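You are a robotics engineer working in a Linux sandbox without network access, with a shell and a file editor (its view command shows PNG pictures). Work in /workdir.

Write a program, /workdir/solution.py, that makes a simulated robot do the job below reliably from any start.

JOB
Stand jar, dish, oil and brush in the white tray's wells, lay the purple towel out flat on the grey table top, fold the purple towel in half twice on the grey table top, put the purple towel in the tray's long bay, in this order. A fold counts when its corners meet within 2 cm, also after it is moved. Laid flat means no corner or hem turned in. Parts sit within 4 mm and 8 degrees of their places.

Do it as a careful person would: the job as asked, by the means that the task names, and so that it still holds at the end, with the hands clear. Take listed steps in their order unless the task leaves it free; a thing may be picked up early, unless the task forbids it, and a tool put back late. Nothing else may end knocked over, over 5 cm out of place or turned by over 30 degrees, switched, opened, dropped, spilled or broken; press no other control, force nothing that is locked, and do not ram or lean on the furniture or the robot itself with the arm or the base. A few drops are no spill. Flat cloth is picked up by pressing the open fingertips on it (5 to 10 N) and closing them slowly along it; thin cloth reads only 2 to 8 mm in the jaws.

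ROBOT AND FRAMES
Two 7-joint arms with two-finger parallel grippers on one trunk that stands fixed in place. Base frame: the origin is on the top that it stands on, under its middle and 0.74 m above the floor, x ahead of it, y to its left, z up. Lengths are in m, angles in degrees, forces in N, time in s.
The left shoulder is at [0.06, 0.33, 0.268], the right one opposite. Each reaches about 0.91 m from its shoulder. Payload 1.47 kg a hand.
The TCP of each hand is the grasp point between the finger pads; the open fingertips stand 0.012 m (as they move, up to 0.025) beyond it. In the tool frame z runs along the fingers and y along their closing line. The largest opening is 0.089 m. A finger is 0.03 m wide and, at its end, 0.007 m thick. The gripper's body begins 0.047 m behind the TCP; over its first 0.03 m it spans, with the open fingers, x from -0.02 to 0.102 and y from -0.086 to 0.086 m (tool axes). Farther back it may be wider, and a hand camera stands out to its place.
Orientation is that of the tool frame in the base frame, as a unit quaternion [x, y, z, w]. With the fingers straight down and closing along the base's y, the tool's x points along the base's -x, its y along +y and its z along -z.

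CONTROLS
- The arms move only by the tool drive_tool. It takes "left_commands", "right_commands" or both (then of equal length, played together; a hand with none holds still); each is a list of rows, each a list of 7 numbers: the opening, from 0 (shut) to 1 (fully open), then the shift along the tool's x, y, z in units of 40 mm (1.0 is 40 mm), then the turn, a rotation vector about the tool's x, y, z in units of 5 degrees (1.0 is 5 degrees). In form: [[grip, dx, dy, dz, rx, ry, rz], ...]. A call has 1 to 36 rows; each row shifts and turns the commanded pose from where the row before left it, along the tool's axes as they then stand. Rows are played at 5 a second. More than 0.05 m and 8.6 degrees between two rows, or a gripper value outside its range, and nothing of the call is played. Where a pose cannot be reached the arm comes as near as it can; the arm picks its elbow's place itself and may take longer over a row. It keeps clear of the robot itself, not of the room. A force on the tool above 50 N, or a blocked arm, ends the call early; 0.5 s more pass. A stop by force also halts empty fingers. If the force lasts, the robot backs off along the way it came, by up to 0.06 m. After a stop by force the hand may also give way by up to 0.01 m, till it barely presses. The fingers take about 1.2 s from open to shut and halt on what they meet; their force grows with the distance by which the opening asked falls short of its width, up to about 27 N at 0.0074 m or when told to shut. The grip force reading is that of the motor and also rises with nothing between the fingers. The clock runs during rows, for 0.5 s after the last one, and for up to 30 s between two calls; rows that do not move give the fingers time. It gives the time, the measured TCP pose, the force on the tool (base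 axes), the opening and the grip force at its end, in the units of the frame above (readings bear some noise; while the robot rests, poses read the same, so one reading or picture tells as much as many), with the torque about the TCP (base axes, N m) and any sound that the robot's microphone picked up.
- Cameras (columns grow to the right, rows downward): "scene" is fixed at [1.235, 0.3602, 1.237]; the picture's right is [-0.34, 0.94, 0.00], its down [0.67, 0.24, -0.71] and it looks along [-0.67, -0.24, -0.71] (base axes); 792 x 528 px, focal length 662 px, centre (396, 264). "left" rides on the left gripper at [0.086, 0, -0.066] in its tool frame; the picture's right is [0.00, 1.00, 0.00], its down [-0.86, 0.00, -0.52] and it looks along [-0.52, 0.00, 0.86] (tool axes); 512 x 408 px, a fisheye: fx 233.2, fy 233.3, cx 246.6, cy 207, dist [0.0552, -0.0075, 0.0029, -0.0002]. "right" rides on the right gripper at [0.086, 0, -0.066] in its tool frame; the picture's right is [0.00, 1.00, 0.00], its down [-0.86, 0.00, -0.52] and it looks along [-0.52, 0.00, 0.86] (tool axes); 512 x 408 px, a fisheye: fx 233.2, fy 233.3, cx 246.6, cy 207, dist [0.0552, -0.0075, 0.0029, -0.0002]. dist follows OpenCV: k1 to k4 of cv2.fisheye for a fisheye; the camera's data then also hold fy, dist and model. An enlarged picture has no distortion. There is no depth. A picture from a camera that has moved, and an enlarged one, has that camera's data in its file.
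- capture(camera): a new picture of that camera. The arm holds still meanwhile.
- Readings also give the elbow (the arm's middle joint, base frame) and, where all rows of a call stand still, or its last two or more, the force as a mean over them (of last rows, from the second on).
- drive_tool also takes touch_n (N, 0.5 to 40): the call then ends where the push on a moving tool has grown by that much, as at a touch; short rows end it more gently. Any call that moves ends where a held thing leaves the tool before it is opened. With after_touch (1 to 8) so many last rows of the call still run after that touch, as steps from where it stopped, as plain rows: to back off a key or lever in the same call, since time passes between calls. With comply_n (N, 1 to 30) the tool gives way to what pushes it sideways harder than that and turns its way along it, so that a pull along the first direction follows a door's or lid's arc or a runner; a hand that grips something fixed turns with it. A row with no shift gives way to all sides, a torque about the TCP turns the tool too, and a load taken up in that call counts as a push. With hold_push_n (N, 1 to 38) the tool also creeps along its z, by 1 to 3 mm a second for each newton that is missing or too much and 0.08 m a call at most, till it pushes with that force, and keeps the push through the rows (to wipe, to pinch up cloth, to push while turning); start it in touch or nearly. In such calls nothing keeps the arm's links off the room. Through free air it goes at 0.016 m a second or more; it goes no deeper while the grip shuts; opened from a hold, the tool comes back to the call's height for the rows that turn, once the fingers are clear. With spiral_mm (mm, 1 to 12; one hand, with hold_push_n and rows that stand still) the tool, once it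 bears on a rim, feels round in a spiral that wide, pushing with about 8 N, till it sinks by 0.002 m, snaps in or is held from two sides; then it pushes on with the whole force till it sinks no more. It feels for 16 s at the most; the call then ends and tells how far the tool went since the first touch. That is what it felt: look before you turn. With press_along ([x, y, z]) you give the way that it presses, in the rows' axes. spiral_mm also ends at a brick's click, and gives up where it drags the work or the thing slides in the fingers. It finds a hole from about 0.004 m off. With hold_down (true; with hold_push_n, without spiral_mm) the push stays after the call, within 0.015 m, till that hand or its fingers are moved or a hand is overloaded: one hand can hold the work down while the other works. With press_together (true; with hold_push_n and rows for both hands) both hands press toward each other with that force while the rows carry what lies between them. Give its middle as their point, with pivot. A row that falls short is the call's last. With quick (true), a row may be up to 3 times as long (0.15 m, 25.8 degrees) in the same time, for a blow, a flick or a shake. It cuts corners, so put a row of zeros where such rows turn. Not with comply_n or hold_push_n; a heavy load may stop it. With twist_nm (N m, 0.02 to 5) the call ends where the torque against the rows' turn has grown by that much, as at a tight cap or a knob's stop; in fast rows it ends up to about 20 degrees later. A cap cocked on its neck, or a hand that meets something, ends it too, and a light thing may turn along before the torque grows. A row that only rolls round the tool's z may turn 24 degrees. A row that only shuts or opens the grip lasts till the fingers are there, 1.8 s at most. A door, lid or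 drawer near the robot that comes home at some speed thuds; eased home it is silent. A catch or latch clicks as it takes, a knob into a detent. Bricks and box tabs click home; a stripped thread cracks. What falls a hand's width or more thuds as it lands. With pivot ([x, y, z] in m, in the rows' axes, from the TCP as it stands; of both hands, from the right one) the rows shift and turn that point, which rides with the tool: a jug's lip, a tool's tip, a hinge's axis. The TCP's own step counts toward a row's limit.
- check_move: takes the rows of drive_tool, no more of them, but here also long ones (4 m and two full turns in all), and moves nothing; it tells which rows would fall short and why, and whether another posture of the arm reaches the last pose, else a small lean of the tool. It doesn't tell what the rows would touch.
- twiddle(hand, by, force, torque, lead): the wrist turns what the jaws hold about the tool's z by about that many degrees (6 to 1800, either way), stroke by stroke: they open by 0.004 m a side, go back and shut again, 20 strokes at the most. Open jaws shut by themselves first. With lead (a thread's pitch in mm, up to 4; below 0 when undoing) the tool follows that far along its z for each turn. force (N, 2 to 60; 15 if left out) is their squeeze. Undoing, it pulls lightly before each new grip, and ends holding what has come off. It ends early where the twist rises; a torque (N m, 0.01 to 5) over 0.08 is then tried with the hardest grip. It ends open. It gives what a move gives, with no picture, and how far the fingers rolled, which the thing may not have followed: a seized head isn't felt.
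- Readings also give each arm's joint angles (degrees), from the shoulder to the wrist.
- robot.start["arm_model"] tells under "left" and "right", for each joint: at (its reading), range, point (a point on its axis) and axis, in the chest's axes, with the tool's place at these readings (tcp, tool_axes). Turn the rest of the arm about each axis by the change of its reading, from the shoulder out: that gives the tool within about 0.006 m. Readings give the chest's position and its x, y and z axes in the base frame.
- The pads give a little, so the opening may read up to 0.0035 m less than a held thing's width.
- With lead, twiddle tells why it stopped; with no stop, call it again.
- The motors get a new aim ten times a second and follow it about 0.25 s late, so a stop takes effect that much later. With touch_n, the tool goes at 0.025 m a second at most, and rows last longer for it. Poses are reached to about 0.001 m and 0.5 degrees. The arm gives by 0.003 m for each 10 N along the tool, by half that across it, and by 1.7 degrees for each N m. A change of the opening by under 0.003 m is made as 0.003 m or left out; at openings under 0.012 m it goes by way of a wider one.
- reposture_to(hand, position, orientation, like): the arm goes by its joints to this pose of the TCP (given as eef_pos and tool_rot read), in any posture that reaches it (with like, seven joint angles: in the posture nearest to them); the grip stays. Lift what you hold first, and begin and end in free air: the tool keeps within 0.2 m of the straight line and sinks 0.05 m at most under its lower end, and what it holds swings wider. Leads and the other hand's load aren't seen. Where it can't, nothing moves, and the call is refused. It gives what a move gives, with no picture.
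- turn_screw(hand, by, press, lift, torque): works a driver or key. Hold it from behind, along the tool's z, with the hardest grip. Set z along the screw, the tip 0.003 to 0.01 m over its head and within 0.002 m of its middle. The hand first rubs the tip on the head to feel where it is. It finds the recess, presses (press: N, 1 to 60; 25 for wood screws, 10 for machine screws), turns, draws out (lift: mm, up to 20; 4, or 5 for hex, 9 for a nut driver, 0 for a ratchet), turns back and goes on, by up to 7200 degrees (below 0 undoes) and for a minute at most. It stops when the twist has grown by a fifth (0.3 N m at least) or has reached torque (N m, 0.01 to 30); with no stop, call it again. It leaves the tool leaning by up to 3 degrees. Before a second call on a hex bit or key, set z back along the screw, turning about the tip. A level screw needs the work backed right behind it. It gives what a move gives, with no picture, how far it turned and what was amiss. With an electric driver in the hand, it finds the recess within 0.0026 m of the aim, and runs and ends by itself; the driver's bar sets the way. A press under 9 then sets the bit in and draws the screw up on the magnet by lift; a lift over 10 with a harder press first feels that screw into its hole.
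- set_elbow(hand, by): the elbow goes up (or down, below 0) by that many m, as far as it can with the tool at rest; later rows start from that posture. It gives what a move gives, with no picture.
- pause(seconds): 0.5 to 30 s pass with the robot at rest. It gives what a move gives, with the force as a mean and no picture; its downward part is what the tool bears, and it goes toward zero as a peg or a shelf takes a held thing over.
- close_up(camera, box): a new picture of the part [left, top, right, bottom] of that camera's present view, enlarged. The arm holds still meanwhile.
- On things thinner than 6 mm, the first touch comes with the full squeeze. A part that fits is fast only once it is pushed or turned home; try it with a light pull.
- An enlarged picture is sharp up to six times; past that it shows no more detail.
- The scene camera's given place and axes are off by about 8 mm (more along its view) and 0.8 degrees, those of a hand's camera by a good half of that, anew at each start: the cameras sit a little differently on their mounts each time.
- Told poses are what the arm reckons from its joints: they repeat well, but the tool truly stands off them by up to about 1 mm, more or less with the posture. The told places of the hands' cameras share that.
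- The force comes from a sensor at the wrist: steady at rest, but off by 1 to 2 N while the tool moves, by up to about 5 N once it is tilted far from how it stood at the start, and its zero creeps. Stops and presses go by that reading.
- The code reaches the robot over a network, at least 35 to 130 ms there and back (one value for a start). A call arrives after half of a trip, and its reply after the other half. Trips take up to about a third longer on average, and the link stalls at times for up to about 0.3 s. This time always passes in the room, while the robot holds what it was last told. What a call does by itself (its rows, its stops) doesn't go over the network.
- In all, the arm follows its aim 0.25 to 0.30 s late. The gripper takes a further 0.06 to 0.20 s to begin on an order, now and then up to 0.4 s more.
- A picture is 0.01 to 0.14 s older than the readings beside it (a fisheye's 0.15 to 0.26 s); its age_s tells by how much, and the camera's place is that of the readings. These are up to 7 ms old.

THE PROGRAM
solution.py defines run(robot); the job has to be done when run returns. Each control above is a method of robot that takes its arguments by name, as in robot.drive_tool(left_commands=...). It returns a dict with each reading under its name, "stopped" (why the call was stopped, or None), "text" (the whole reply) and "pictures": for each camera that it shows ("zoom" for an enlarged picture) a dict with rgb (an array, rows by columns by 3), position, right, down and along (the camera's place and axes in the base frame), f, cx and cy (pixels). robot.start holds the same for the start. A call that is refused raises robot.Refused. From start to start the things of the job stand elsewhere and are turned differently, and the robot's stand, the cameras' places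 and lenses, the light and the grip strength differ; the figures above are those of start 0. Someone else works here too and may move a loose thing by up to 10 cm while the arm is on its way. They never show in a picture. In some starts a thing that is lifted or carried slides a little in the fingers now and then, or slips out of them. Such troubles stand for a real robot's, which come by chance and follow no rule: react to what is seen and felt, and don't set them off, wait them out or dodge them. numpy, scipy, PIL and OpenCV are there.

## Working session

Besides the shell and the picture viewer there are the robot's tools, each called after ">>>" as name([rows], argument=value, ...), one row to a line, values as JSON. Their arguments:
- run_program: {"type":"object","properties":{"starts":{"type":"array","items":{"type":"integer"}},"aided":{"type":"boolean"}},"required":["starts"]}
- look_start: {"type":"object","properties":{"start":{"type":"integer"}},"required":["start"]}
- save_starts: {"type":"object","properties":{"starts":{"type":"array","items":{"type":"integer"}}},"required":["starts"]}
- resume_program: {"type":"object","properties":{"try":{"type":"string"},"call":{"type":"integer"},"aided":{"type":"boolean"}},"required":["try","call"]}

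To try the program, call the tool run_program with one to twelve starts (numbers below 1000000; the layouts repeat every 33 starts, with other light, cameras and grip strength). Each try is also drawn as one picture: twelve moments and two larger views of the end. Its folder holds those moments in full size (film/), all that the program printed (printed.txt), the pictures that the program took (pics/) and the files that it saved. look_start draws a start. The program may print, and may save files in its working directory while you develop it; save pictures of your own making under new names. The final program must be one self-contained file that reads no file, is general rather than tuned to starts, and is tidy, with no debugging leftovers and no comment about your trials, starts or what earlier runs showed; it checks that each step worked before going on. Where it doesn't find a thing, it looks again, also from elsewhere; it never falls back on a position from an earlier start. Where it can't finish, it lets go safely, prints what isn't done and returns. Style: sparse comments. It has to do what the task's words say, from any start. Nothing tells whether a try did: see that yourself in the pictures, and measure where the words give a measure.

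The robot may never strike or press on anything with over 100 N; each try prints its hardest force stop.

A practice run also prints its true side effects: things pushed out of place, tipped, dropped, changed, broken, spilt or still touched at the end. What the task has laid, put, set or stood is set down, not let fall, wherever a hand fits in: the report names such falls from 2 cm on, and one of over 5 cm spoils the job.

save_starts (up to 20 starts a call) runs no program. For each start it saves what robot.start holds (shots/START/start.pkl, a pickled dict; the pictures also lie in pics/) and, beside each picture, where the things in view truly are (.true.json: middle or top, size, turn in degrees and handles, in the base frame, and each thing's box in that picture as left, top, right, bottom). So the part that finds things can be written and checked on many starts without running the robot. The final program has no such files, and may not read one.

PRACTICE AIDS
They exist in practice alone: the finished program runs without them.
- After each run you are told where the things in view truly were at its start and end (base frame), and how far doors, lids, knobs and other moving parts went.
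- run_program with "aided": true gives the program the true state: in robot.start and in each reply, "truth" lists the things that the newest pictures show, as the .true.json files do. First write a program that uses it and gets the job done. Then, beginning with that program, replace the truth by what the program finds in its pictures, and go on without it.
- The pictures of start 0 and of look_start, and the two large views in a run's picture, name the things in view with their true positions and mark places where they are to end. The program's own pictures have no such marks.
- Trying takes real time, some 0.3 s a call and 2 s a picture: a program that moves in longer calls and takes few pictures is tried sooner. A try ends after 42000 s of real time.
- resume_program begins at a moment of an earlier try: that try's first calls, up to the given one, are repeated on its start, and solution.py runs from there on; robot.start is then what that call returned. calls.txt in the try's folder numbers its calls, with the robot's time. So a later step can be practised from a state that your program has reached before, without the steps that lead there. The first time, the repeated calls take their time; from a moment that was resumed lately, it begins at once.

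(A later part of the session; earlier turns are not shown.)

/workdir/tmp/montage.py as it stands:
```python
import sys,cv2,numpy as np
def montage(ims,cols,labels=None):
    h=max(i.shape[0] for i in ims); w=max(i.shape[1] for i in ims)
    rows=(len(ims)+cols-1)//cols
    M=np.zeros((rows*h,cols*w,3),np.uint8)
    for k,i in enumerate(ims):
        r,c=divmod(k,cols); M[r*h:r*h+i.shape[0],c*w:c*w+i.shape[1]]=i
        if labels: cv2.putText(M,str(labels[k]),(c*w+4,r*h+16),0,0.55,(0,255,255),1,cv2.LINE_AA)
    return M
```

>>> run_program(starts=[0], aided=true)

```text
start 0: the program ran to its end; ended at 72 s after 43 calls; force stops 0; side effects: client towel is still touched; picture: runs/004_start0/film.png
truly, at the start (base frame, m): manicure tray middle [0.312, 0.238, 0.009], turned -98.0 degrees; hand cream jar middle [0.237, -0.255, 0.024], turned 22.0 degrees; dappen dish middle [0.228, -0.388, 0.02], turned -107.0 degrees; cuticle oil bottle middle [0.316, -0.495, 0.044], turned 0.0 degrees; dust brush middle [0.199, -0.51, 0.013], turned -85.0 degrees; purple towel middle [0.48, -0.365, 0.022], its own corners [[0.4, -0.291, 0.027], [0.607, -0.33, 0.004], [0.48, -0.478, 0.003], [0.477, -0.289, 0.007]], 27% lying open; grey table top top [0.225, -0.05, 0.0], turned 90.0 degrees; tray's long bay top [0.276, 0.243, 0.004], turned -98.0 degrees
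truly, at the end (base frame, m): manicure tray middle [0.312, 0.238, 0.009], turned -98.0 degrees; hand cream jar middle [0.237, -0.255, 0.024], turned 22.0 degrees; dappen dish middle [0.228, -0.388, 0.02], turned -107.0 degrees; cuticle oil bottle middle [0.316, -0.495, 0.044], turned 0.0 degrees; dust brush middle [0.199, -0.51, 0.013], turned -85.0 degrees; purple towel middle [0.454, -0.16, 0.356], its own corners [[0.402, -0.145, 0.464], [0.416, -0.099, 0.273], [0.369, -0.18, 0.241], [0.448, -0.108, 0.437]], 14% lying open; grey table top top [0.225, -0.05, 0.0], turned 90.0 degrees; tray's long bay top [0.276, 0.243, 0.004], turned -98.0 degrees
el', 'centre': [0.48, -0.365, 0.022], 'corners': [[0.403, -0.446, 0.005], [0.48, -0.478, 0.003], [0.597, -0.316, 0.003], [0.4, -0.291, 0.027]], 'top_z': 0.053, 'own_corners': [[0.4, -0.291, 0.027], [0.607, -0.33, 0.004], [0.48, -0.478, 0.003], [0.477, -0.289, 0.007]], 'lies_open': 0.27}, {'name': 'grey table top', 'top': [0.225, -0.05, 0.0], 'size': [1.18, 0.78], 'yaw': 90.0}, {'name': "tray's long bay", 'top': [0.276, 0.243, 0.004], 'size': [0.19, 0.266], 'yaw': -98.0}], 'pictures': {}}
move n 14 real 2.8 t 53.6 None {'right': ([0.415, -0.3072, 0.1196], [0.5, 0.0, -0.1], 0.0529, [-57.1, -23.8, 61.2, 148.0, 28.6, 47.8, 161.7])} []
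move n 2 real 2.2 t 54.8 None {'right': ([0.4153, -0.3067, 0.0404], [0.2, -0.4, 1.2], 0.0532, [-91.6, -11.9, 99.2, 151.4, 24.2, 28.9, 166.4])} []
drv real 4.7 56.1 stopped in row 3 (right hand): the force on the tool changed by as much as was asked; the commanded pose now lies on the row's line, as far along as the tool got {'right': ([0.4164, -0.3063, 0.0363], [0.001, 1.0, -0.004, 0.0], [-0.1, 0.2, 3.7], 0.0532, 0.6)}
drv real 24.9 61.6 None {'right': ([0.4171, -0.3068, 0.0369], [0.001, 1.0, -0.004, 0.003], [-1.0, -1.6, 6.9], 0.0139, 24.0)}
snap real 1.7 ['right'] None
move n 9 real 11.4 t 65.0 None {'right': ([0.3998, -0.2899, 0.1976], [0.3, 0.0, -1.1], 0.0139, [-52.1, -38.4, 51.9, 142.5, 32.0, 67.4, 159.3])} []
TOWEL {'name': 'purple towel', 'centre': [0.444, -0.311, 0.086], 'corners': [[0.351, -0.333, 0.041], [0.377, -0.399, 0.003], [0.539, -0.321, 0.003], [0.521, -0.239, 0.006]], 'top_z': 0.196, 'own_corners': [[0.382, -0.284, 0.183], [0.521, -0.239, 0.006], [0.377, -0.399, 0.003], [0.441, -0.25, 0.149]], 'lies_open': 0.19}
move n 16 real 12.7 t 69.0 None {'right': ([0.4193, -0.1507, 0.4795], [0.5, -0.1, -1.0], 0.0136, [-82.9, -44.9, 55.2, 78.9, 43.3, 122.2, 168.9])} []
TOWEL {'name': 'purple towel', 'centre': [0.454, -0.159, 0.356], 'corners': [[0.362, -0.17, 0.273], [0.487, -0.228, 0.343], [0.534, -0.126, 0.235], [0.415, -0.1, 0.273]], 'top_z': 0.478, 'own_corners': [[0.402, -0.145, 0.464], [0.415, -0.1, 0.273], [0.367, -0.178, 0.241], [0.448, -0.108, 0.438]], 'lies_open': 0.14}
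snap real 1.0 ['right'] None
TOWEL {'name': 'purple towel', 'centre': [0.454, -0.161, 0.356], 'corners': [[0.364, -0.171, 0.272], [0.487, -0.23, 0.344], [0.535, -0.129, 0.235], [0.416, -0.099, 0.273]], 'top_z': 0.477, 'own_corners': [[0.402, -0.145, 0.464], [0.416, -0.099, 0.273], [0.369, -0.181, 0.241], [0.448, -0.108, 0.437]], 'lies_open': 0.14}
```

```bash
cd /workdir; cut -c1-330 runs/004_start0/printed.txt | grep -v '^left_\|^right_\|^chest' | head -48; ls runs/004_start0/pics
```

```text
move n 8 real 1.3 t 2.2 None {'left': ([0.3995, -0.0005, 0.0399], [0.3, -0.2, -0.1], 0.0887, [27.5, 19.5, 16.6, 127.6, -9.8, 34.1, -128.7])} []
drv real 0.5 3.1 None {'left': ([0.3993, -0.0001, 0.04], [0.0, 1.0, 0.0, 0.0], [0.5, 0.0, 0.0], 0.0887, 0.0)}
drv real 0.5 4.0 None {'left': ([0.3993, -0.0001, 0.04], [0.0, 1.0, 0.0, 0.0], [0.4, 0.0, -0.1], 0.0887, 0.0)}
drv real 0.5 4.9 None {'left': ([0.3993, -0.0001, 0.04], [0.0, 1.0, 0.0, 0.0], [0.3, -0.1, -0.1], 0.0887, 0.0)}
drv real 1.4 7.3 stopped in row 9 (left hand): the force on the tool changed by as much as was asked; the commanded pose now lies on the row's line, as far along as the tool got {'left': ([0.4005, 0.0002, 0.0123], [0.0, 1.0, 0.0, 0.0], [0.4, 0.1, 0.9], 0.0887, 0.2)}
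time: 7.3
left joints allow a turn about the tool's z of: [80.0, -350.0]
stopped in row 9 (left hand): the force on the tool changed by as much as was asked; the commanded pose now lies on the row's line, as far along as the tool got
drv real 0.9 8.4 None {'left': ([0.4004, 0.0001, 0.0123], [0.0, 1.0, 0.0, 0.0], [0.5, 0.0, 0.7], 0.0887, 0.4)}
drv real 0.8 9.4 None {'left': ([0.4004, 0.0001, 0.0123], [0.0, 1.0, 0.0, 0.0], [0.4, 0.0, 0.7], 0.0887, 0.5)}
drv real 0.6 10.3 None {'left': ([0.4004, 0.0001, 0.0122], [-0.001, 1.0, 0.0, 0.0], [0.4, 1.8, 4.3], 0.0887, 0.3)}
drv real 0.8 11.4 None {'left': ([0.4004, 0.0001, 0.0122], [-0.001, 1.0, 0.0, 0.0], [0.5, 1.6, 4.3], 0.0887, 0.5)}
drv real 0.7 12.5 None {'left': ([0.4004, 0.0001, 0.0122], [-0.001, 1.0, 0.0, 0.0], [0.4, 1.6, 4.4], 0.0887, 0.1)}
drv real 0.9 13.7 None {'left': ([0.3997, -0.0004, 0.0257], [0.0, 1.0, 0.0, 0.0], [0.0, 0.2, -0.1], 0.0624, 0.2)}
drv real 1.0 15.3 stopped in row 5 (left hand): the force on the tool changed by as much as was asked; the commanded pose now lies on the row's line, as far along as the tool got {'left': ([0.3998, -0.0002, 0.0205], [0.0, 1.0, 0.0, 0.0], [0.3, -0.1, 0.2], 0.0624, 0.1)}
drv real 0.7 16.4 None {'left': ([0.3998, -0.0002, 0.0205], [0.0, 1.0, 0.0, 0.0], [0.3, 0.0, 0.2], 0.0624, 0.0)}
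drv real 0.8 17.7 None {'left': ([0.3998, -0.0001, 0.0364], [0.0, 1.0, 0.0, 0.0], [0.3, 0.0, -0.6], 0.0405, 0.0)}
drv real 1.5 19.9 stopped in row 8 (left hand): the force on the tool changed by as much as was asked; the commanded pose now lies on the row's line, as far along as the tool got {'left': ([0.3997, -0.0006, 0.0241], [0.0, 1.0, 0.0, 0.0], [0.7, 0.2, 0.8], 0.0405, 0.1)}
drv real 0.7 21.0 None {'left': ([0.3996, -0.0005, 0.0241], [0.0, 1.0, 0.0, 0.0], [0.4, 0.2, 0.7], 0.0405, 0.0)}
drv real 0.8 22.3 None {'left': ([0.3994, -0.0003, 0.0403], [0.0, 1.0, 0.0, 0.0], [0.1, -0.1, -0.3], 0.0264, 0.2)}
drv real 1.5 24.8 stopped in row 10 (left hand): the force on the tool changed by as much as was asked; the commanded pose now lies on the row's line, as far along as the tool got {'left': ([0.3995, -0.0005, 0.0249], [-0.001, 1.0, 0.0, -0.001], [0.2, -0.1, 0.9], 0.0264, 0.0)}
drv real 0.9 25.9 None {'left': ([0.3995, -0.0005, 0.0249], [0.0, 1.0, 0.0, 0.0], [0.3, -0.3, 0.5], 0.0264, 0.1)}
drv real 0.8 27.2 None {'left': ([0.3992, -0.0001, 0.0414], [0.0, 1.0, 0.0, 0.0], [0.6, 0.0, -0.3], 0.0133, 0.0)}
drv real 1.5 29.7 stopped in row 10 (left hand): the force on the tool changed by as much as was asked; the commanded pose now lies on the row's line, as far along as the tool got {'left': ([0.3999, 0.0002, 0.0251], [-0.001, 1.0, 0.0, 0.0], [0.4, -0.2, 0.6], 0.0133, 0.2)}
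drv real 0.7 30.8 None {'left': ([0.3999, 0.0002, 0.0251], [-0.001, 1.0, 0.0, 0.0], [0.5, -0.2, 0.2], 0.0133, 0.0)}
drv real 1.0 32.1 None {'left': ([0.3998, 0.0002, 0.041], [0.0, 1.0, 0.0, 0.0], [0.3, -0.1, -0.3], 0.0, 18.9)}
drv real 1.8 34.8 stopped in row 10 (left hand): the force on the tool changed by as much as was asked; the commanded pose now lies on the row's line, as far along as the tool got {'left': ([0.3998, 0.0001, 0.0244], [-0.001, 1.0, 0.0, 0.0], [0.1, 0.1, 0.1], 0.0, 19.6)}
drv real 0.8 35.8 None {'left': ([0.3998, 0.0001, 0.0244], [-0.001, 1.0, 0.0, 0.0], [0.0, 0.1, -0.2], 0.0, 19.8)}
drv real 0.9 37.1 None {'left': ([0.3997, -0.0007, 0.0398], [0.0, 1.0, 0.0, 0.0], [0.4, 0.0, -0.1], 0.036, 0.1)}
drv real 1.5 39.7 stopped in row 10 (left hand): the force on the tool changed by as much as was asked; the commanded pose now lies on the row's line, as far along as the tool got {'left': ([0.3997, -0.0008, 0.0246], [-0.001, 1.0, 0.0, 0.0], [0.2, 0.3, 0.3], 0.036, 0.1)}
drv real 4.7 45.6 None {'left': ([0.4002, -0.0006, 0.0243], [0.0, 1.0, 0.0, 0.0], [-0.8, 1.7, 7.1], 0.0, 21.4)}
time: 45.6
left joints allow a turn about the tool's z of: [80.0, -350.0]
drv real 1.0 46.7 None {'left': ([0.4002, -0.0006, 0.0243], [0.0, 1.0, 0.0, 0.0], [-0.8, 1.7, 7.2], 0.0, 22.5)}
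move n 9 real 1.6 t 49.1 None {'left': ([0.2996, 0.2007, 0.2977], [0.2, 0.2, 0.3], 0.0887, [18.6, -42.0, 7.0, 140.7, 4.7, 80.9, -157.1])} []
{'stopped': None, 'text': 'left hand would fall short: row 1 (row 1: the arm is stretched; short by 0.389 m and 0.0 degrees; no clear posture reaches the last pose from here)', 'left hand would fall short': 'row 1 (row 1: the arm is stretched; short by 0.389 m and 0.0 degrees; no clear posture reaches the last pose from here)', 
move n 14 real 2.8 t 53.6 None {'right': ([0.415, -0.3072, 0.1196], [0.5, 0.0, -0.1], 0.0529, [-57.1, -23.8, 61.2, 148.0, 28.6, 47.8, 161.7])} []
move n 2 real 2.2 t 54.8 None {'right': ([0.4153, -0.3067, 0.0404], [0.2, -0.4, 1.2], 0.0532, [-91.6, -11.9, 99.2, 151.4, 24.2, 28.9, 166.4])} []
drv real 4.7 56.1 stopped in row 3 (right hand): the force on the tool changed by as much as was asked; the commanded pose now lies on the row's line, as far along as the tool got {'right': ([0.4164, -0.3063, 0.0363], [0.001, 1.0, -0.004, 0.0], [-0.1, 0.2, 3.7], 0.0532, 0.6)}
drv real 24.9 61.6 None {'right': ([0.4171, -0.3068, 0.0369], [0.001, 1.0, -0.004, 0.003], [-1.0, -1.6, 6.9], 0.0139, 24.0)}
snap real 1.7 ['right'] None
move n 9 real 11.4 t 65.0 None {'right': ([0.3998, -0.2899, 0.1976], [0.3, 0.0, -1.1], 0.0139, [-52.1, -38.4, 51.9, 142.5, 32.0, 67.4, 159.3])} []
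TOWEL {'name': 'purple towel', 'centre': [0.444, -0.311, 0.086], 'corners': [[0.351, -0.333, 0.041], [0.377, -0.399, 0.003], [0.539, -0.321, 0.003], [0.521, -0.239, 0.006]], 'top_z': 0.196, 'own_corners': [[0.382, -0.284, 0.183], [0.521, -0.239, 0.006], [0.377, -0.399, 0.003], [0.441, -0.25, 0.149]], 'lies_open': 0.19}
move n 16 real 12.7 t 69.0 None {'right': ([0.4193, -0.1507, 0.4795], [0.5, -0.1, -1.0], 0.0136, [-82.9, -44.9, 55.2, 78.9, 43.3, 122.2, 168.9])} []
TOWEL {'name': 'purple towel', 'centre': [0.454, -0.159, 0.356], 'corners': [[0.362, -0.17, 0.273], [0.487, -0.228, 0.343], [0.534, -0.126, 0.235], [0.415, -0.1, 0.273]], 'top_z': 0.478, 'own_corners': [[0.402, -0.145, 0.464], [0.415, -0.1, 0.273], [0.367, -0.178, 0.241], [0.448, -0.108, 0.438]], 'lies_open': 0.14}
snap real 1.0 ['right'] None
TOWEL {'name': 'purple towel', 'centre': [0.454, -0.161, 0.356], 'corners': [[0.364, -0.171, 0.272], [0.487, -0.23, 0.344], [0.535, -0.129, 0.235], [0.416, -0.099, 0.273]], 'top_z': 0.477, 'own_corners': [[0.402, -0.145, 0.464], [0.416, -0.099, 0.273], [0.369, -0.181, 0.241], [0.448, -0.108, 0.437]], 'lies_open': 0.14}
000_left.json
000_left.png
000_right.json
000_right.png
000_scene.json
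000_scene.png
045_right.json
045_right.png
047_scene.json
047_scene.png
049_scene.json
049_scene.png
050_right.json
050_right.png
052_scene.json
052_scene.png
```

View /workdir/runs/004_start0/film.png

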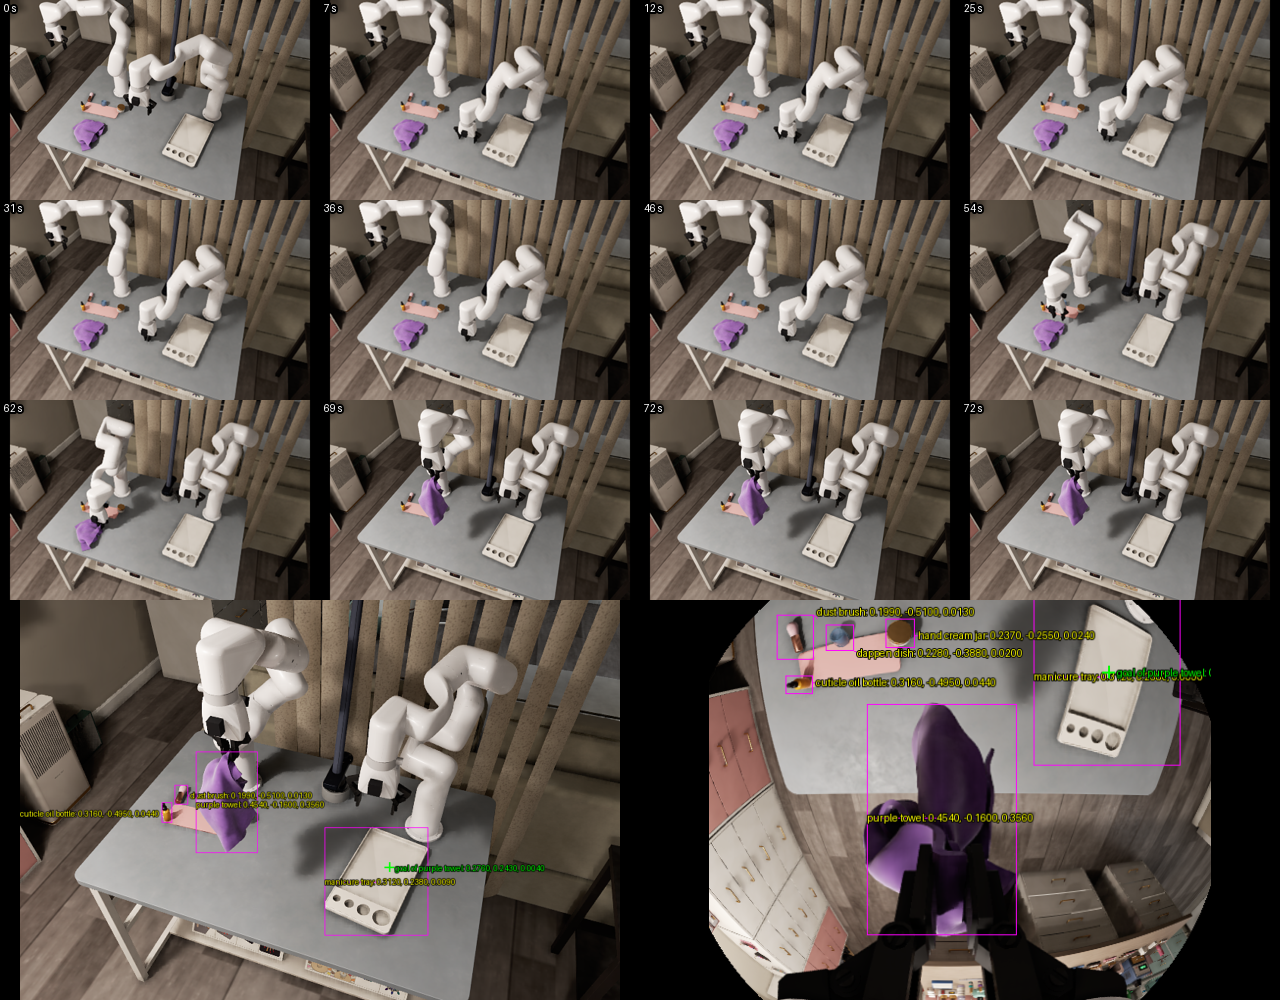

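```bash
cd /workdir; cat > dev/motion.py <<'E'
import numpy as np
import cv2
from scipy import ndimage
from scipy.optimize import least_squares
from scipy.spatial.transform import Rotation

HANDS = ("left", "right")
SHOULDER = {"left": np.array([0.06, 0.33]), "right": np.array([0.06, -0.33])}
FULL_OPEN = 0.0887
UP = np.array([0.0, 0.0, 1.0])


class Failed(Exception):
    pass


# ---------------------------------------------------------------- geometry

def vec(*a):
    return np.array(a, float)


def unit(v):
    return np.asarray(v, float) / (np.linalg.norm(v) + 1e-12)


def at(xy, z):
    return vec(xy[0], xy[1], z)


def bearing(v):
    return float(np.degrees(np.arctan2(v[1], v[0])))


def way(deg):
    return vec(np.cos(np.radians(deg)), np.sin(np.radians(deg)))


def wrap(deg):
    return (deg + 180.0) % 360.0 - 180.0


def perp(v):
    return vec(-v[1], v[0])


def turn(rotvec):
    return Rotation.from_rotvec(rotvec).as_matrix()


def tool(heading, lean=0.0, toward=0.0):
    """Fingers down with the camera side at `heading`, then the tips swung by `lean` to `toward`."""
    c, s = way(heading)
    upright = np.array([[c, s, 0], [s, -c, 0], [0, 0, -1.0]])
    return turn(np.radians(lean) * at(-perp(way(toward)), 0)) @ upright


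def split(R):
    """The heading and the swing (a level rotation vector) that make up a tool orientation."""
    axis = np.cross(-UP, R[:, 2])
    swing = unit(axis) * np.arctan2(np.linalg.norm(axis), -R[2, 2])
    return bearing((turn(-swing) @ R)[:, 0]), swing


def tip_reach(width):
    """How far the fingertips stand beyond the TCP at this opening."""
    return float(np.interp(width, [0, 0.013, 0.026, 0.04, 0.062, 0.075, 0.089],
                           [0.0245, 0.0251, 0.025, 0.0241, 0.0205, 0.017, 0.0123]))


# ---------------------------------------------------------------- arms

class Arms:
    def __init__(self, robot):
        self.robot = robot
        self.state = dict(robot.start)
        self.opening = {h: min(robot.start[h + "_grip_width"], FULL_OPEN) for h in HANDS}

    def call(self, name, **args):
        reply = getattr(self.robot, name)(**args)
        self.state.update({k: v for k, v in reply.items() if k != "pictures"})
        return reply

    def pos(self, hand):
        return np.array(self.state[hand + "_eef_pos"], float)

    def rot(self, hand):
        return Rotation.from_quat(self.state[hand + "_tool_rot"]).as_matrix()

    def width(self, hand):
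        return self.state[hand + "_grip_width"]

    def force(self, hand):
        return np.array(self.state[hand + "_wrist_force"], float)

    @staticmethod
    def _between(hand, a, b):
        """Poses from a to b; the heading takes the way round that the last joint allows."""
        (p0, R0), (p1, R1) = a, b
        (h0, s0), (h1, s1) = split(R0), split(R1)
        az0, az1 = (bearing(p[:2] - SHOULDER[hand]) for p in (p0, p1))
        sweep = wrap(az1 - az0) + wrap(h1 - az1) - wrap(h0 - az0)
        if abs(wrap(h1 - h0)) < 12:
            sweep = wrap(h1 - h0)
        angle = abs(sweep) + np.degrees(np.linalg.norm(s1 - s0))
        return (lambda t: (p0 + t * (p1 - p0), turn(s0 + t * (s1 - s0)) @ tool(h0 + t * sweep))), angle

    def rows(self, paths, speed, spin=7.5):
        """paths: hand -> waypoints (position, orientation[, opening]), the same number for each hand."""
        pose = {h: (self.pos(h), self.rot(h)) for h in paths}
        opening = dict(self.opening)
        rows = {h: [] for h in paths}
        for k in range(len(next(iter(paths.values())))):
            legs, n = {}, 1
            for h in paths:
                p, R = paths[h][k][:2]
                legs[h], angle = self._between(h, pose[h], (np.asarray(p, float), R))
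                n = max(n, int(np.ceil(np.linalg.norm(p - pose[h][0]) / (speed / 5) - 0.05)),
                        int(np.ceil(angle / spin)))
            for h in paths:
                first = opening[h]
                opening[h] = paths[h][k][2] if len(paths[h][k]) > 2 else first
                for i in range(1, n + 1):
                    (p0, R0), (p, R) = pose[h], legs[h](i / n)
                    grip = np.clip((first + (opening[h] - first) * i / n) / FULL_OPEN, 0, 1)
                    spun = Rotation.from_matrix(R0.T @ R).as_rotvec(degrees=True)
                    rows[h].append([float(x) for x in (grip, *(R0.T @ (p - p0) / 0.04), *(spun / 5))])
                    pose[h] = (p, R)
        return rows

    def play(self, rows, **options):
        """Plays the rows; returns why they were stopped, or None."""
        n = len(next(iter(rows.values())))
        for i in range(0, n, 36):
            reply = self.call("drive_tool", **{h + "_commands": r[i:i + 36] for h, r in rows.items()}, **options)
            for h, r in rows.items():
                self.opening[h] = r[i:i + 36][-1][0] * FULL_OPEN
            if reply["stopped"]:
                return reply["stopped"]
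        return None

    def follow(self, paths, speed=0.22, **options):
        return self.play(self.rows(paths, speed), **options)

    def go(self, hand, p, R=None, opening=None, speed=0.22, **options):
        point = (p, self.rot(hand) if R is None else R) + (() if opening is None else (opening,))
        return self.follow({hand: [point]}, speed, **options)

    def fingers(self, openings, steps=1, rest=0, **options):
        rows = {}
        for h, w in openings.items():
            ramp = list(np.linspace(self.opening[h], w, steps + 1)[1:]) + [w] * rest
            rows[h] = [[float(np.clip(x / FULL_OPEN, 0, 1))] + [0.0] * 6 for x in ramp]
        return self.play(rows, **options)
E
cat > dev/dbg.py <<'E'

import time, pickle
np.set_printoptions(precision=4, suppress=True, linewidth=200)
def truth(o,n):
    for t in o.get('truth') or []:
        if t['name']==n: return t
def proj(c,P):
    d=np.array(P)-c['position']; x,y,z=d@c['right'],d@c['down'],d@c['along']
    return c['cx']+c['f']*x/z, c['cy']+c['f']*y/z
def zoomto(A,P,size,tag=''):
    c=SC[0]
    u,v=proj(c,P); w=size*c['f']/np.linalg.norm(np.array(P)-c['position'])*0.75
    box=[int(max(0,u-w)),int(max(0,v-w*2/3)),int(min(791,u+w)),int(min(527,v+w*2/3))]
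    o=A.robot.close_up(camera='scene',box=box)
    t=truth(o,'purple towel')
    if t: print(tag,'TOWEL',t['centre'],'own',t['own_corners'],'top',t['top_z'],'open',t['lies_open'])
    return t
SC=[dict(position=vec(1.235,0.3602,1.237),right=vec(-0.3351,0.9422,0),down=vec(0.6661,0.2369,-0.7073),along=vec(-0.6664,-0.237,-0.707),f=661.6,cx=396,cy=264)]
def st(A,tag,*hs):
    s=A.state
    print(tag,'t',s['time'],s.get('stopped') and s['stopped'][:60],*[(h,s[h+'_eef_pos'],'F',s[h+'_wrist_force'],'w',s[h+'_grip_width'],'j',s[h+'_joint angles']) for h in hs])
E
cat > dev/mk.sh <<'E'
#!/bin/bash
cd /workdir; cat "$@" > solution.py; python3 -c "import ast;ast.parse(open('solution.py').read())"; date
E
chmod +x dev/mk.sh
cat > tmp/show.py <<'E'
import sys,glob,os; sys.path.insert(0,'/workdir/tmp')
from montage import *
# usage: show.py rundir [filter] [cols] [scale] [from] [to]
d=sys.argv[1]
if d=='last': d=sorted(glob.glob('/workdir/runs/*'))[-1]
flt=sys.argv[2] if len(sys.argv)>2 else ''
cols=int(sys.argv[3]) if len(sys.argv)>3 else 3
sc=float(sys.argv[4]) if len(sys.argv)>4 else 0.6
fs=[f for f in sorted(glob.glob(d+'/pics/*.png'),key=lambda f:int(os.path.basename(f).split('_')[0])) if not os.path.basename(f).startswith('000_') and any(x in os.path.basename(f) for x in flt.split(','))]
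if len(sys.argv)>5: fs=fs[int(sys.argv[5]):int(sys.argv[6]) if len(sys.argv)>6 else None]
print(len(fs),'pictures')
cv2.imwrite('/workdir/tmp/a.jpg',montage([cv2.resize(cv2.imread(f),None,fx=sc,fy=sc,interpolation=cv2.INTER_AREA) for f in fs],cols,[os.path.basename(f)[:-4] for f in fs]))
E
cat > dev/e3.py <<'E'
def pinch(A,h,xy,heading,w=0.035,push=6,lean=0,toward=0):
    R=tool(heading,lean,toward)
    A.follow({h:[(at(xy,0.12),R,w),(at(xy,0.06),R,w)]})
    A.go(h,at(xy,0.015),touch_n=3); st(A,'touch',h)
    A.fingers({h:0},steps=7,rest=2,hold_push_n=push); st(A,'closed',h)
def run(robot):
    A=Arms(robot)
    t=truth(robot.start,'purple towel')
    c=np.array(t['own_corners'][2])[:2]; m=np.array(t['centre'][:2])
    inw=way(135)
    A.go('left',vec(0.25,0.3,0.3),tool(0))
    pinch(A,'right',c+inw*0.018,135-180)
    zoomto(A,at(c,0.02),0.25)
    robot.capture(camera='right')
    A.follow({'right':[(at(c,0.25),tool(-45)),(vec(0.42,-0.15,0.52),tool(0))]},0.15); st(A,'up','right')
    zoomto(A,vec(0.42,-0.15,0.3),0.55)
    robot.capture(camera='right')
    for h in (60,120):
        A.go('right',vec(0.42,-0.15,0.52),tool(h))
        zoomto(A,vec(0.42,-0.15,0.3),0.55)
E
dev/mk.sh dev/motion.py dev/dbg.py dev/e3.py
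```

```text
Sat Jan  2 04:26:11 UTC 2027
```

>>> run_program(starts=[0], aided=true)

```text
start 0: the program ran to its end; ended at 32 s after 13 calls; force stops 0; side effects: none; picture: runs/005_start0/film.png
truly, at the start (base frame, m): manicure tray middle [0.312, 0.238, 0.009], turned -98.0 degrees; hand cream jar middle [0.237, -0.255, 0.024], turned 22.0 degrees; dappen dish middle [0.228, -0.388, 0.02], turned -107.0 degrees; cuticle oil bottle middle [0.316, -0.495, 0.044], turned 0.0 degrees; dust brush middle [0.199, -0.51, 0.013], turned -85.0 degrees; purple towel middle [0.48, -0.365, 0.022], its own corners [[0.4, -0.291, 0.027], [0.607, -0.33, 0.004], [0.48, -0.478, 0.003], [0.477, -0.289, 0.007]], 27% lying open; grey table top top [0.225, -0.05, 0.0], turned 90.0 degrees; tray's long bay top [0.276, 0.243, 0.004], turned -98.0 degrees
truly, at the end (base frame, m): manicure tray middle [0.312, 0.238, 0.009], turned -98.0 degrees; hand cream jar middle [0.237, -0.255, 0.024], turned 22.0 degrees; dappen dish middle [0.228, -0.388, 0.02], turned -107.0 degrees; cuticle oil bottle middle [0.316, -0.495, 0.044], turned 0.0 degrees; dust brush middle [0.199, -0.51, 0.013], turned -85.0 degrees; purple towel middle [0.48, -0.367, 0.021], its own corners [[0.397, -0.297, 0.027], [0.607, -0.33, 0.004], [0.482, -0.485, 0.003], [0.478, -0.29, 0.007]], 27% lying open; grey table top top [0.225, -0.05, 0.0], turned 90.0 degrees; tray's long bay top [0.276, 0.243, 0.004], turned -98.0 degrees
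touch t 12.2 stopped in row 1 (right hand): the force on the tool changed ('right', [0.4682, -0.465, 0.0349], 'F', [0.1, -0.5, 2.3], 'w', 0.0352, 'j', [-37.9, 14.0, 18.9, 137.0, -8.7, 30.2, 33.1])
closed t 20.7 None ('right', [0.4689, -0.4655, 0.0277], 'F', [0.6, 0.4, 6.7], 'w', 0.0, 'j', [-37.5, 15.1, 18.2, 137.3, -9.5, 28.3, 33.7])
 TOWEL [0.48, -0.367, 0.021] own [[0.396, -0.297, 0.027], [0.607, -0.33, 0.004], [0.484, -0.482, 0.002], [0.478, -0.29, 0.007]] top 0.053 open 0.26
up t 26.3 None ('right', [0.4207, -0.15, 0.5172], 'F', [0.0, 0.3, 0.0], 'w', 0.0, 'j', [-17.8, -3.1, 41.6, 70.0, 2.3, 112.6, 24.4])
 TOWEL [0.48, -0.367, 0.021] own [[0.397, -0.297, 0.027], [0.607, -0.33, 0.004], [0.482, -0.485, 0.003], [0.478, -0.29, 0.007]] top 0.053 open 0.27
 TOWEL [0.48, -0.367, 0.021] own [[0.397, -0.297, 0.027], [0.607, -0.33, 0.004], [0.482, -0.485, 0.003], [0.478, -0.29, 0.007]] top 0.053 open 0.27
 TOWEL [0.48, -0.367, 0.021] own [[0.397, -0.297, 0.027], [0.607, -0.33, 0.004], [0.482, -0.485, 0.003], [0.478, -0.29, 0.007]] top 0.053 open 0.27
```

```bash
cd /workdir; python3 tmp/show.py last '' 3 0.7
```

```text
6 pictures
```

View /workdir/tmp/a.jpg

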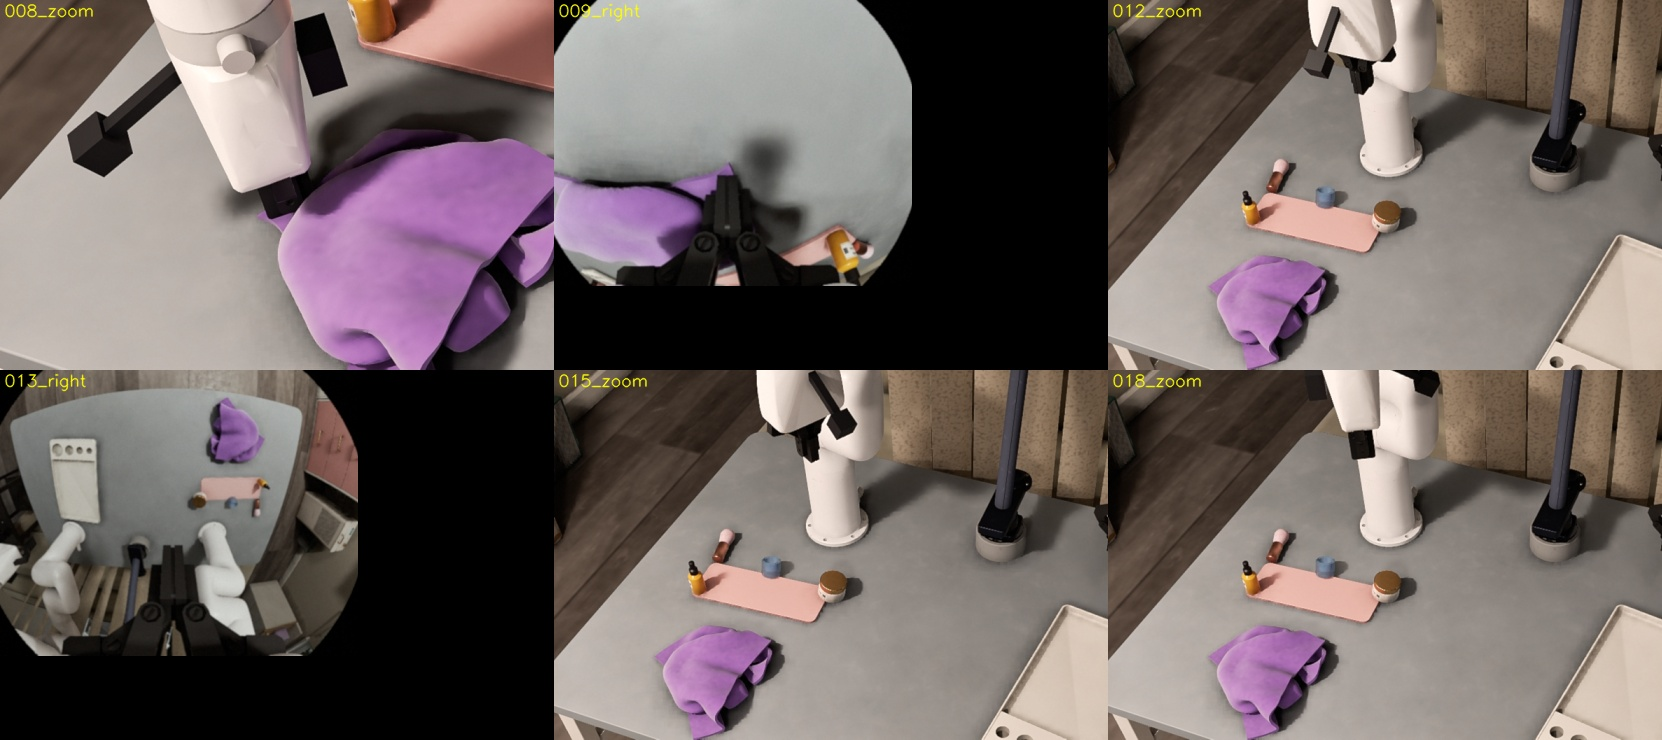

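```bash
cd /workdir; cat > dev/e4.py <<'E'
def pinch(A,h,xy,heading,w=0.035,push=6,lean=0,toward=0,steps=8):
    R=tool(heading,lean,toward)
    A.follow({h:[(at(xy,0.07),R,w),(at(xy,0.045),R,w)]})
    A.go(h,at(xy,0.005),touch_n=3); st(A,'touch',h)
    A.fingers({h:0},steps=steps,rest=2,hold_push_n=push); st(A,'closed',h)
    return A.width(h)>0.002
def run(robot):
    A=Arms(robot)
    t=truth(robot.start,'purple towel')
    c=np.array(t['own_corners'][2])[:2]
    A.follow({'left':[(vec(0.25,0.3,0.3),tool(0))],'right':[(at(c,0.15),tool(-90))]})
    inw=way(135)
    # one finger off the cloth, closing across the edge
    ok=pinch(A,'right',c+way(160)*0.022,160-180+0,w=0.05,push=8)
    robot.capture(camera='right')
    A.go('right',at(c+way(160)*0.022,0.07)); st(A,'lift','right')
    robot.capture(camera='right')
    zoomto(A,at(c,0.02),0.25)
    if A.width('right')<0.002: return
    A.follow({'right':[(at(c,0.25),tool(-20)),(vec(0.42,-0.15,0.52),tool(0))]},0.15); st(A,'up','right')
    zoomto(A,vec(0.42,-0.15,0.3),0.55)
    robot.capture(camera='right')
    for h in (60,120):
        A.go('right',vec(0.42,-0.15,0.52),tool(h))
        zoomto(A,vec(0.42,-0.15,0.3),0.55)
E
dev/mk.sh dev/motion.py dev/dbg.py dev/e4.py
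```

```text
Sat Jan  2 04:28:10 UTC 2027
```

>>> run_program(starts=[0], aided=true)

```text
start 0: the program ran to its end; ended at 26 s after 15 calls; force stops 0; side effects: client towel is still touched; picture: runs/006_start0/film.png
truly, at the start (base frame, m): manicure tray middle [0.312, 0.238, 0.009], turned -98.0 degrees; hand cream jar middle [0.237, -0.255, 0.024], turned 22.0 degrees; dappen dish middle [0.228, -0.388, 0.02], turned -107.0 degrees; cuticle oil bottle middle [0.316, -0.495, 0.044], turned 0.0 degrees; dust brush middle [0.199, -0.51, 0.013], turned -85.0 degrees; purple towel middle [0.48, -0.365, 0.022], its own corners [[0.4, -0.291, 0.027], [0.607, -0.33, 0.004], [0.48, -0.478, 0.003], [0.477, -0.289, 0.007]], 27% lying open; grey table top top [0.225, -0.05, 0.0], turned 90.0 degrees; tray's long bay top [0.276, 0.243, 0.004], turned -98.0 degrees
truly, at the end (base frame, m): manicure tray middle [0.312, 0.238, 0.009], turned -98.0 degrees; hand cream jar middle [0.237, -0.255, 0.024], turned 22.0 degrees; dappen dish middle [0.228, -0.388, 0.02], turned -107.0 degrees; cuticle oil bottle middle [0.316, -0.495, 0.044], turned 0.0 degrees; dust brush middle [0.199, -0.51, 0.013], turned -85.0 degrees; purple towel middle [0.432, -0.166, 0.274], its own corners [[0.442, -0.217, 0.03], [0.44, -0.107, 0.11], [0.409, -0.132, 0.487], [0.396, -0.134, 0.295]], 12% lying open; grey table top top [0.225, -0.05, 0.0], turned 90.0 degrees; tray's long bay top [0.276, 0.243, 0.004], turned -98.0 degrees
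touch t 10.1 stopped in row 1 (right hand): the force on the tool changed ('right', [0.4598, -0.4706, 0.0311], 'F', [0.6, -0.4, 2.2], 'w', 0.0503, 'j', [-46.6, 14.3, 26.0, 138.7, -12.8, 28.7, 10.4])
closed t 14.4 None ('right', [0.4612, -0.4701, 0.0293], 'F', [0.9, 1.9, 8.7], 'w', 0.0071, 'j', [-46.5, 14.8, 25.9, 138.4, -12.8, 28.6, 10.2])
lift t 15.4 None ('right', [0.4573, -0.4707, 0.0661], 'F', [0.2, 0.0, -0.1], 'w', 0.0041, 'j', [-48.2, 8.1, 28.3, 138.6, -6.5, 34.3, 5.6])
 TOWEL [0.471, -0.377, 0.024] own [[0.383, -0.312, 0.026], [0.607, -0.331, 0.003], [0.477, -0.481, 0.037], [0.468, -0.305, 0.012]] top 0.058 open 0.26
up t 20.8 None ('right', [0.4187, -0.1486, 0.5195], 'F', [0.4, 0.0, -1.0], 'w', 0.0036, 'j', [-33.9, -5.1, 55.2, 70.2, 4.7, 112.5, 23.0])
 TOWEL [0.392, -0.136, 0.273] own [[0.372, -0.06, 0.035], [0.39, -0.19, 0.105], [0.441, -0.147, 0.491], [0.437, -0.167, 0.29]] top 0.503 open 0.14
 TOWEL [0.413, -0.176, 0.274] own [[0.396, -0.237, 0.032], [0.462, -0.126, 0.109], [0.428, -0.131, 0.489], [0.41, -0.115, 0.296]] top 0.504 open 0.13
 TOWEL [0.433, -0.165, 0.274] own [[0.444, -0.216, 0.03], [0.442, -0.107, 0.11], [0.409, -0.132, 0.487], [0.397, -0.134, 0.295]] top 0.505 open 0.12
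```

```bash
cd /workdir; python3 tmp/show.py last '' 4 0.6
```

```text
7 pictures
```

View /workdir/tmp/a.jpg

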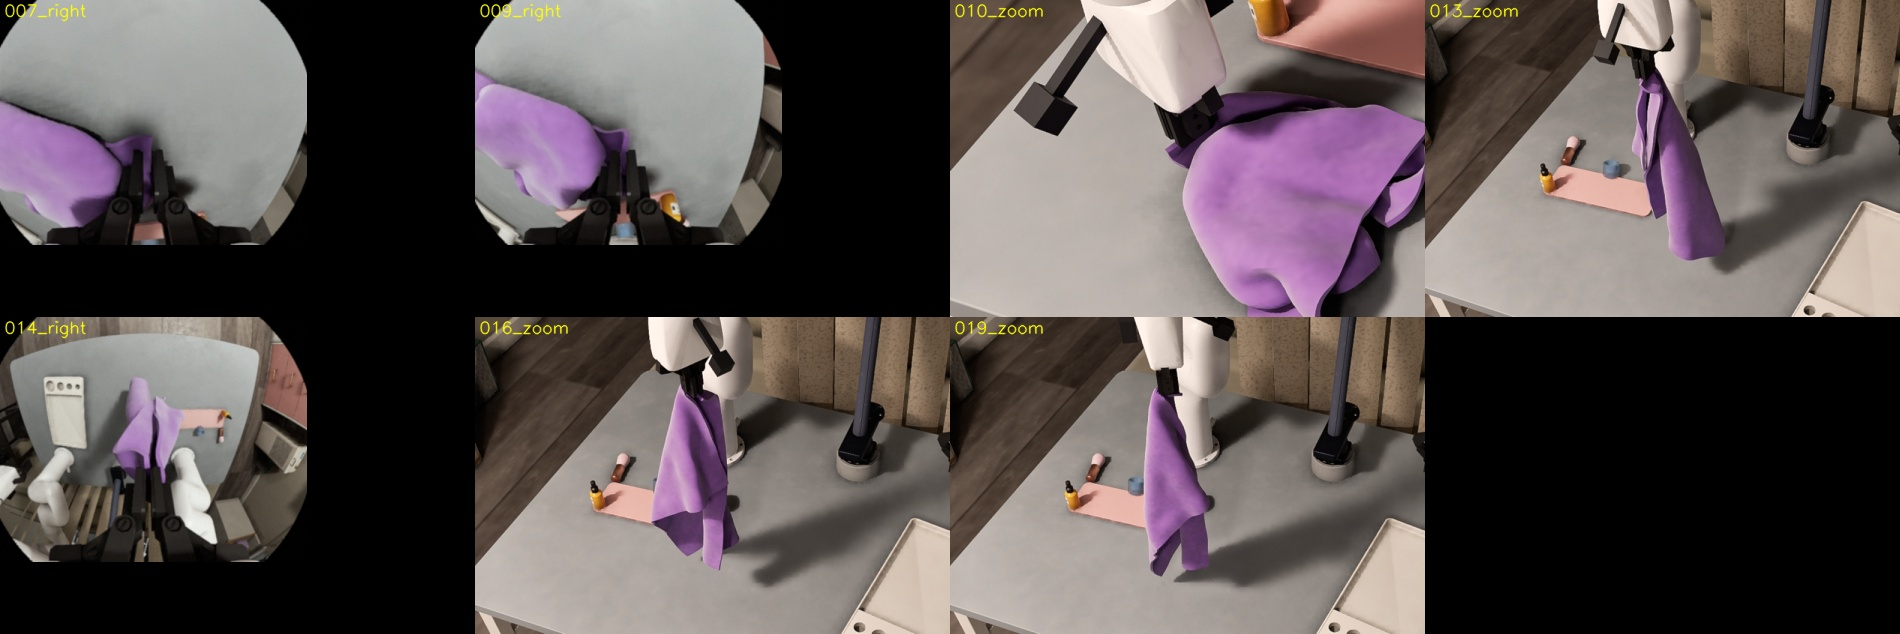

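```bash
cd /workdir; cat >> dev/dbg.py <<'E'
def pinch(A,h,xy,heading,w=0.05,push=8,lean=0,toward=0,steps=8,z=0.08):
    R=tool(heading,lean,toward)
    A.follow({h:[(at(xy,z),R,w),(at(xy,0.042),R,w)]})
    A.go(h,at(xy,0.005),touch_n=3); st(A,'touch',h)
    A.fingers({h:0},steps=steps,rest=2,hold_push_n=push); st(A,'closed',h)
    return A.width(h)>0.002
def topview(A,h,xy,z=0.3,heading=0):
    R=tool(heading,25,heading)
    cam=R@vec(0.086,0,-0.066)
    A.go(h,at(xy,z+0.1)-cam,R)
    o=A.robot.capture(camera=h)
    t=truth(o,'purple towel')
    if t: print('TOP',t['centre'],'own',t['own_corners'],'top',t['top_z'],'open',t['lies_open'])
    return t
E
cat > dev/e5.py <<'E'
def run(robot):
    A=Arms(robot)
    A.opening['right']=0
    A.follow({'right':[(vec(0.47,0.0,0.53),tool(60,30,40))]},0.15); st(A,'up','right')
    A.follow({'right':[(vec(0.47,-0.06,0.46),tool(60,20,40)),(vec(0.47,-0.25,0.25),tool(60,0,40)),(vec(0.47,-0.5,0.045),tool(60,20,90))]},0.2); st(A,'drag','right')
    t=zoomto(A,vec(0.47,-0.25,0.0),0.45)
    t=topview(A,'left',(0.47,-0.12),0.2,-45)
    c=np.array(t['own_corners'][0])[:2]
    print(c)
E
dev/mk.sh dev/motion.py dev/dbg.py dev/e5.py; tail -3 runs/006_start0/calls.txt
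```

```text
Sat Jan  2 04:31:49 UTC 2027
13 23.7 s close_up
14 26.2 s drive_tool
15 26.3 s close_up
```

>>> resume_program(try="006_start0", call=14, aided=true)

```text
start 0: the program ran to its end; ended at 37 s after 5 calls; force stops 0; side effects: client towel is still touched; picture: runs/007_start0/film.png
truly, at the start (base frame, m): manicure tray middle [0.312, 0.238, 0.009], turned -98.0 degrees; hand cream jar middle [0.237, -0.255, 0.024], turned 22.0 degrees; dappen dish middle [0.228, -0.388, 0.02], turned -107.0 degrees; cuticle oil bottle middle [0.316, -0.495, 0.044], turned 0.0 degrees; dust brush middle [0.199, -0.51, 0.013], turned -85.0 degrees; purple towel middle [0.48, -0.365, 0.022], its own corners [[0.4, -0.291, 0.027], [0.607, -0.33, 0.004], [0.48, -0.478, 0.003], [0.477, -0.289, 0.007]], 27% lying open; grey table top top [0.225, -0.05, 0.0], turned 90.0 degrees; tray's long bay top [0.276, 0.243, 0.004], turned -98.0 degrees
truly, at the end (base frame, m): manicure tray middle [0.312, 0.238, 0.009], turned -98.0 degrees; hand cream jar middle [0.237, -0.255, 0.024], turned 22.0 degrees; dappen dish middle [0.228, -0.388, 0.02], turned -107.0 degrees; cuticle oil bottle middle [0.316, -0.495, 0.044], turned 0.0 degrees; dust brush middle [0.199, -0.51, 0.013], turned -85.0 degrees; purple towel middle [0.464, -0.299, 0.015], its own corners [[0.457, -0.059, 0.003], [0.471, -0.211, 0.003], [0.487, -0.483, 0.018], [0.471, -0.349, 0.006]], 40% lying open; grey table top top [0.225, -0.05, 0.0], turned 90.0 degrees; tray's long bay top [0.276, 0.243, 0.004], turned -98.0 degrees; care board middle [0.279, -0.385, 0.003], turned 93.0 degrees
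up t 29.2 None ('right', [0.4689, 0.0008, 0.5297], 'F', [0.0, -1.1, -0.9], 'w', 0.0027, 'j', [-31.2, -15.4, 56.4, 85.7, 19.8, 73.6, -33.5])
drag t 33.9 None ('right', [0.4675, -0.4987, 0.0431], 'F', [0.3, -0.8, -0.4], 'w', 0.0027, 'j', [-52.9, 20.8, 24.0, 125.8, 12.6, 45.8, -99.1])
 TOWEL [0.464, -0.299, 0.015] own [[0.457, -0.059, 0.003], [0.471, -0.211, 0.003], [0.487, -0.483, 0.018], [0.471, -0.349, 0.006]] top 0.037 open 0.4
TOP [0.464, -0.299, 0.015] own [[0.457, -0.059, 0.003], [0.471, -0.211, 0.003], [0.487, -0.483, 0.018], [0.471, -0.349, 0.006]] top 0.037 open 0.4
[ 0.457 -0.059]
```

```bash
cd /workdir; python3 tmp/show.py last '' 2 1 -2
```

```text
2 pictures
```

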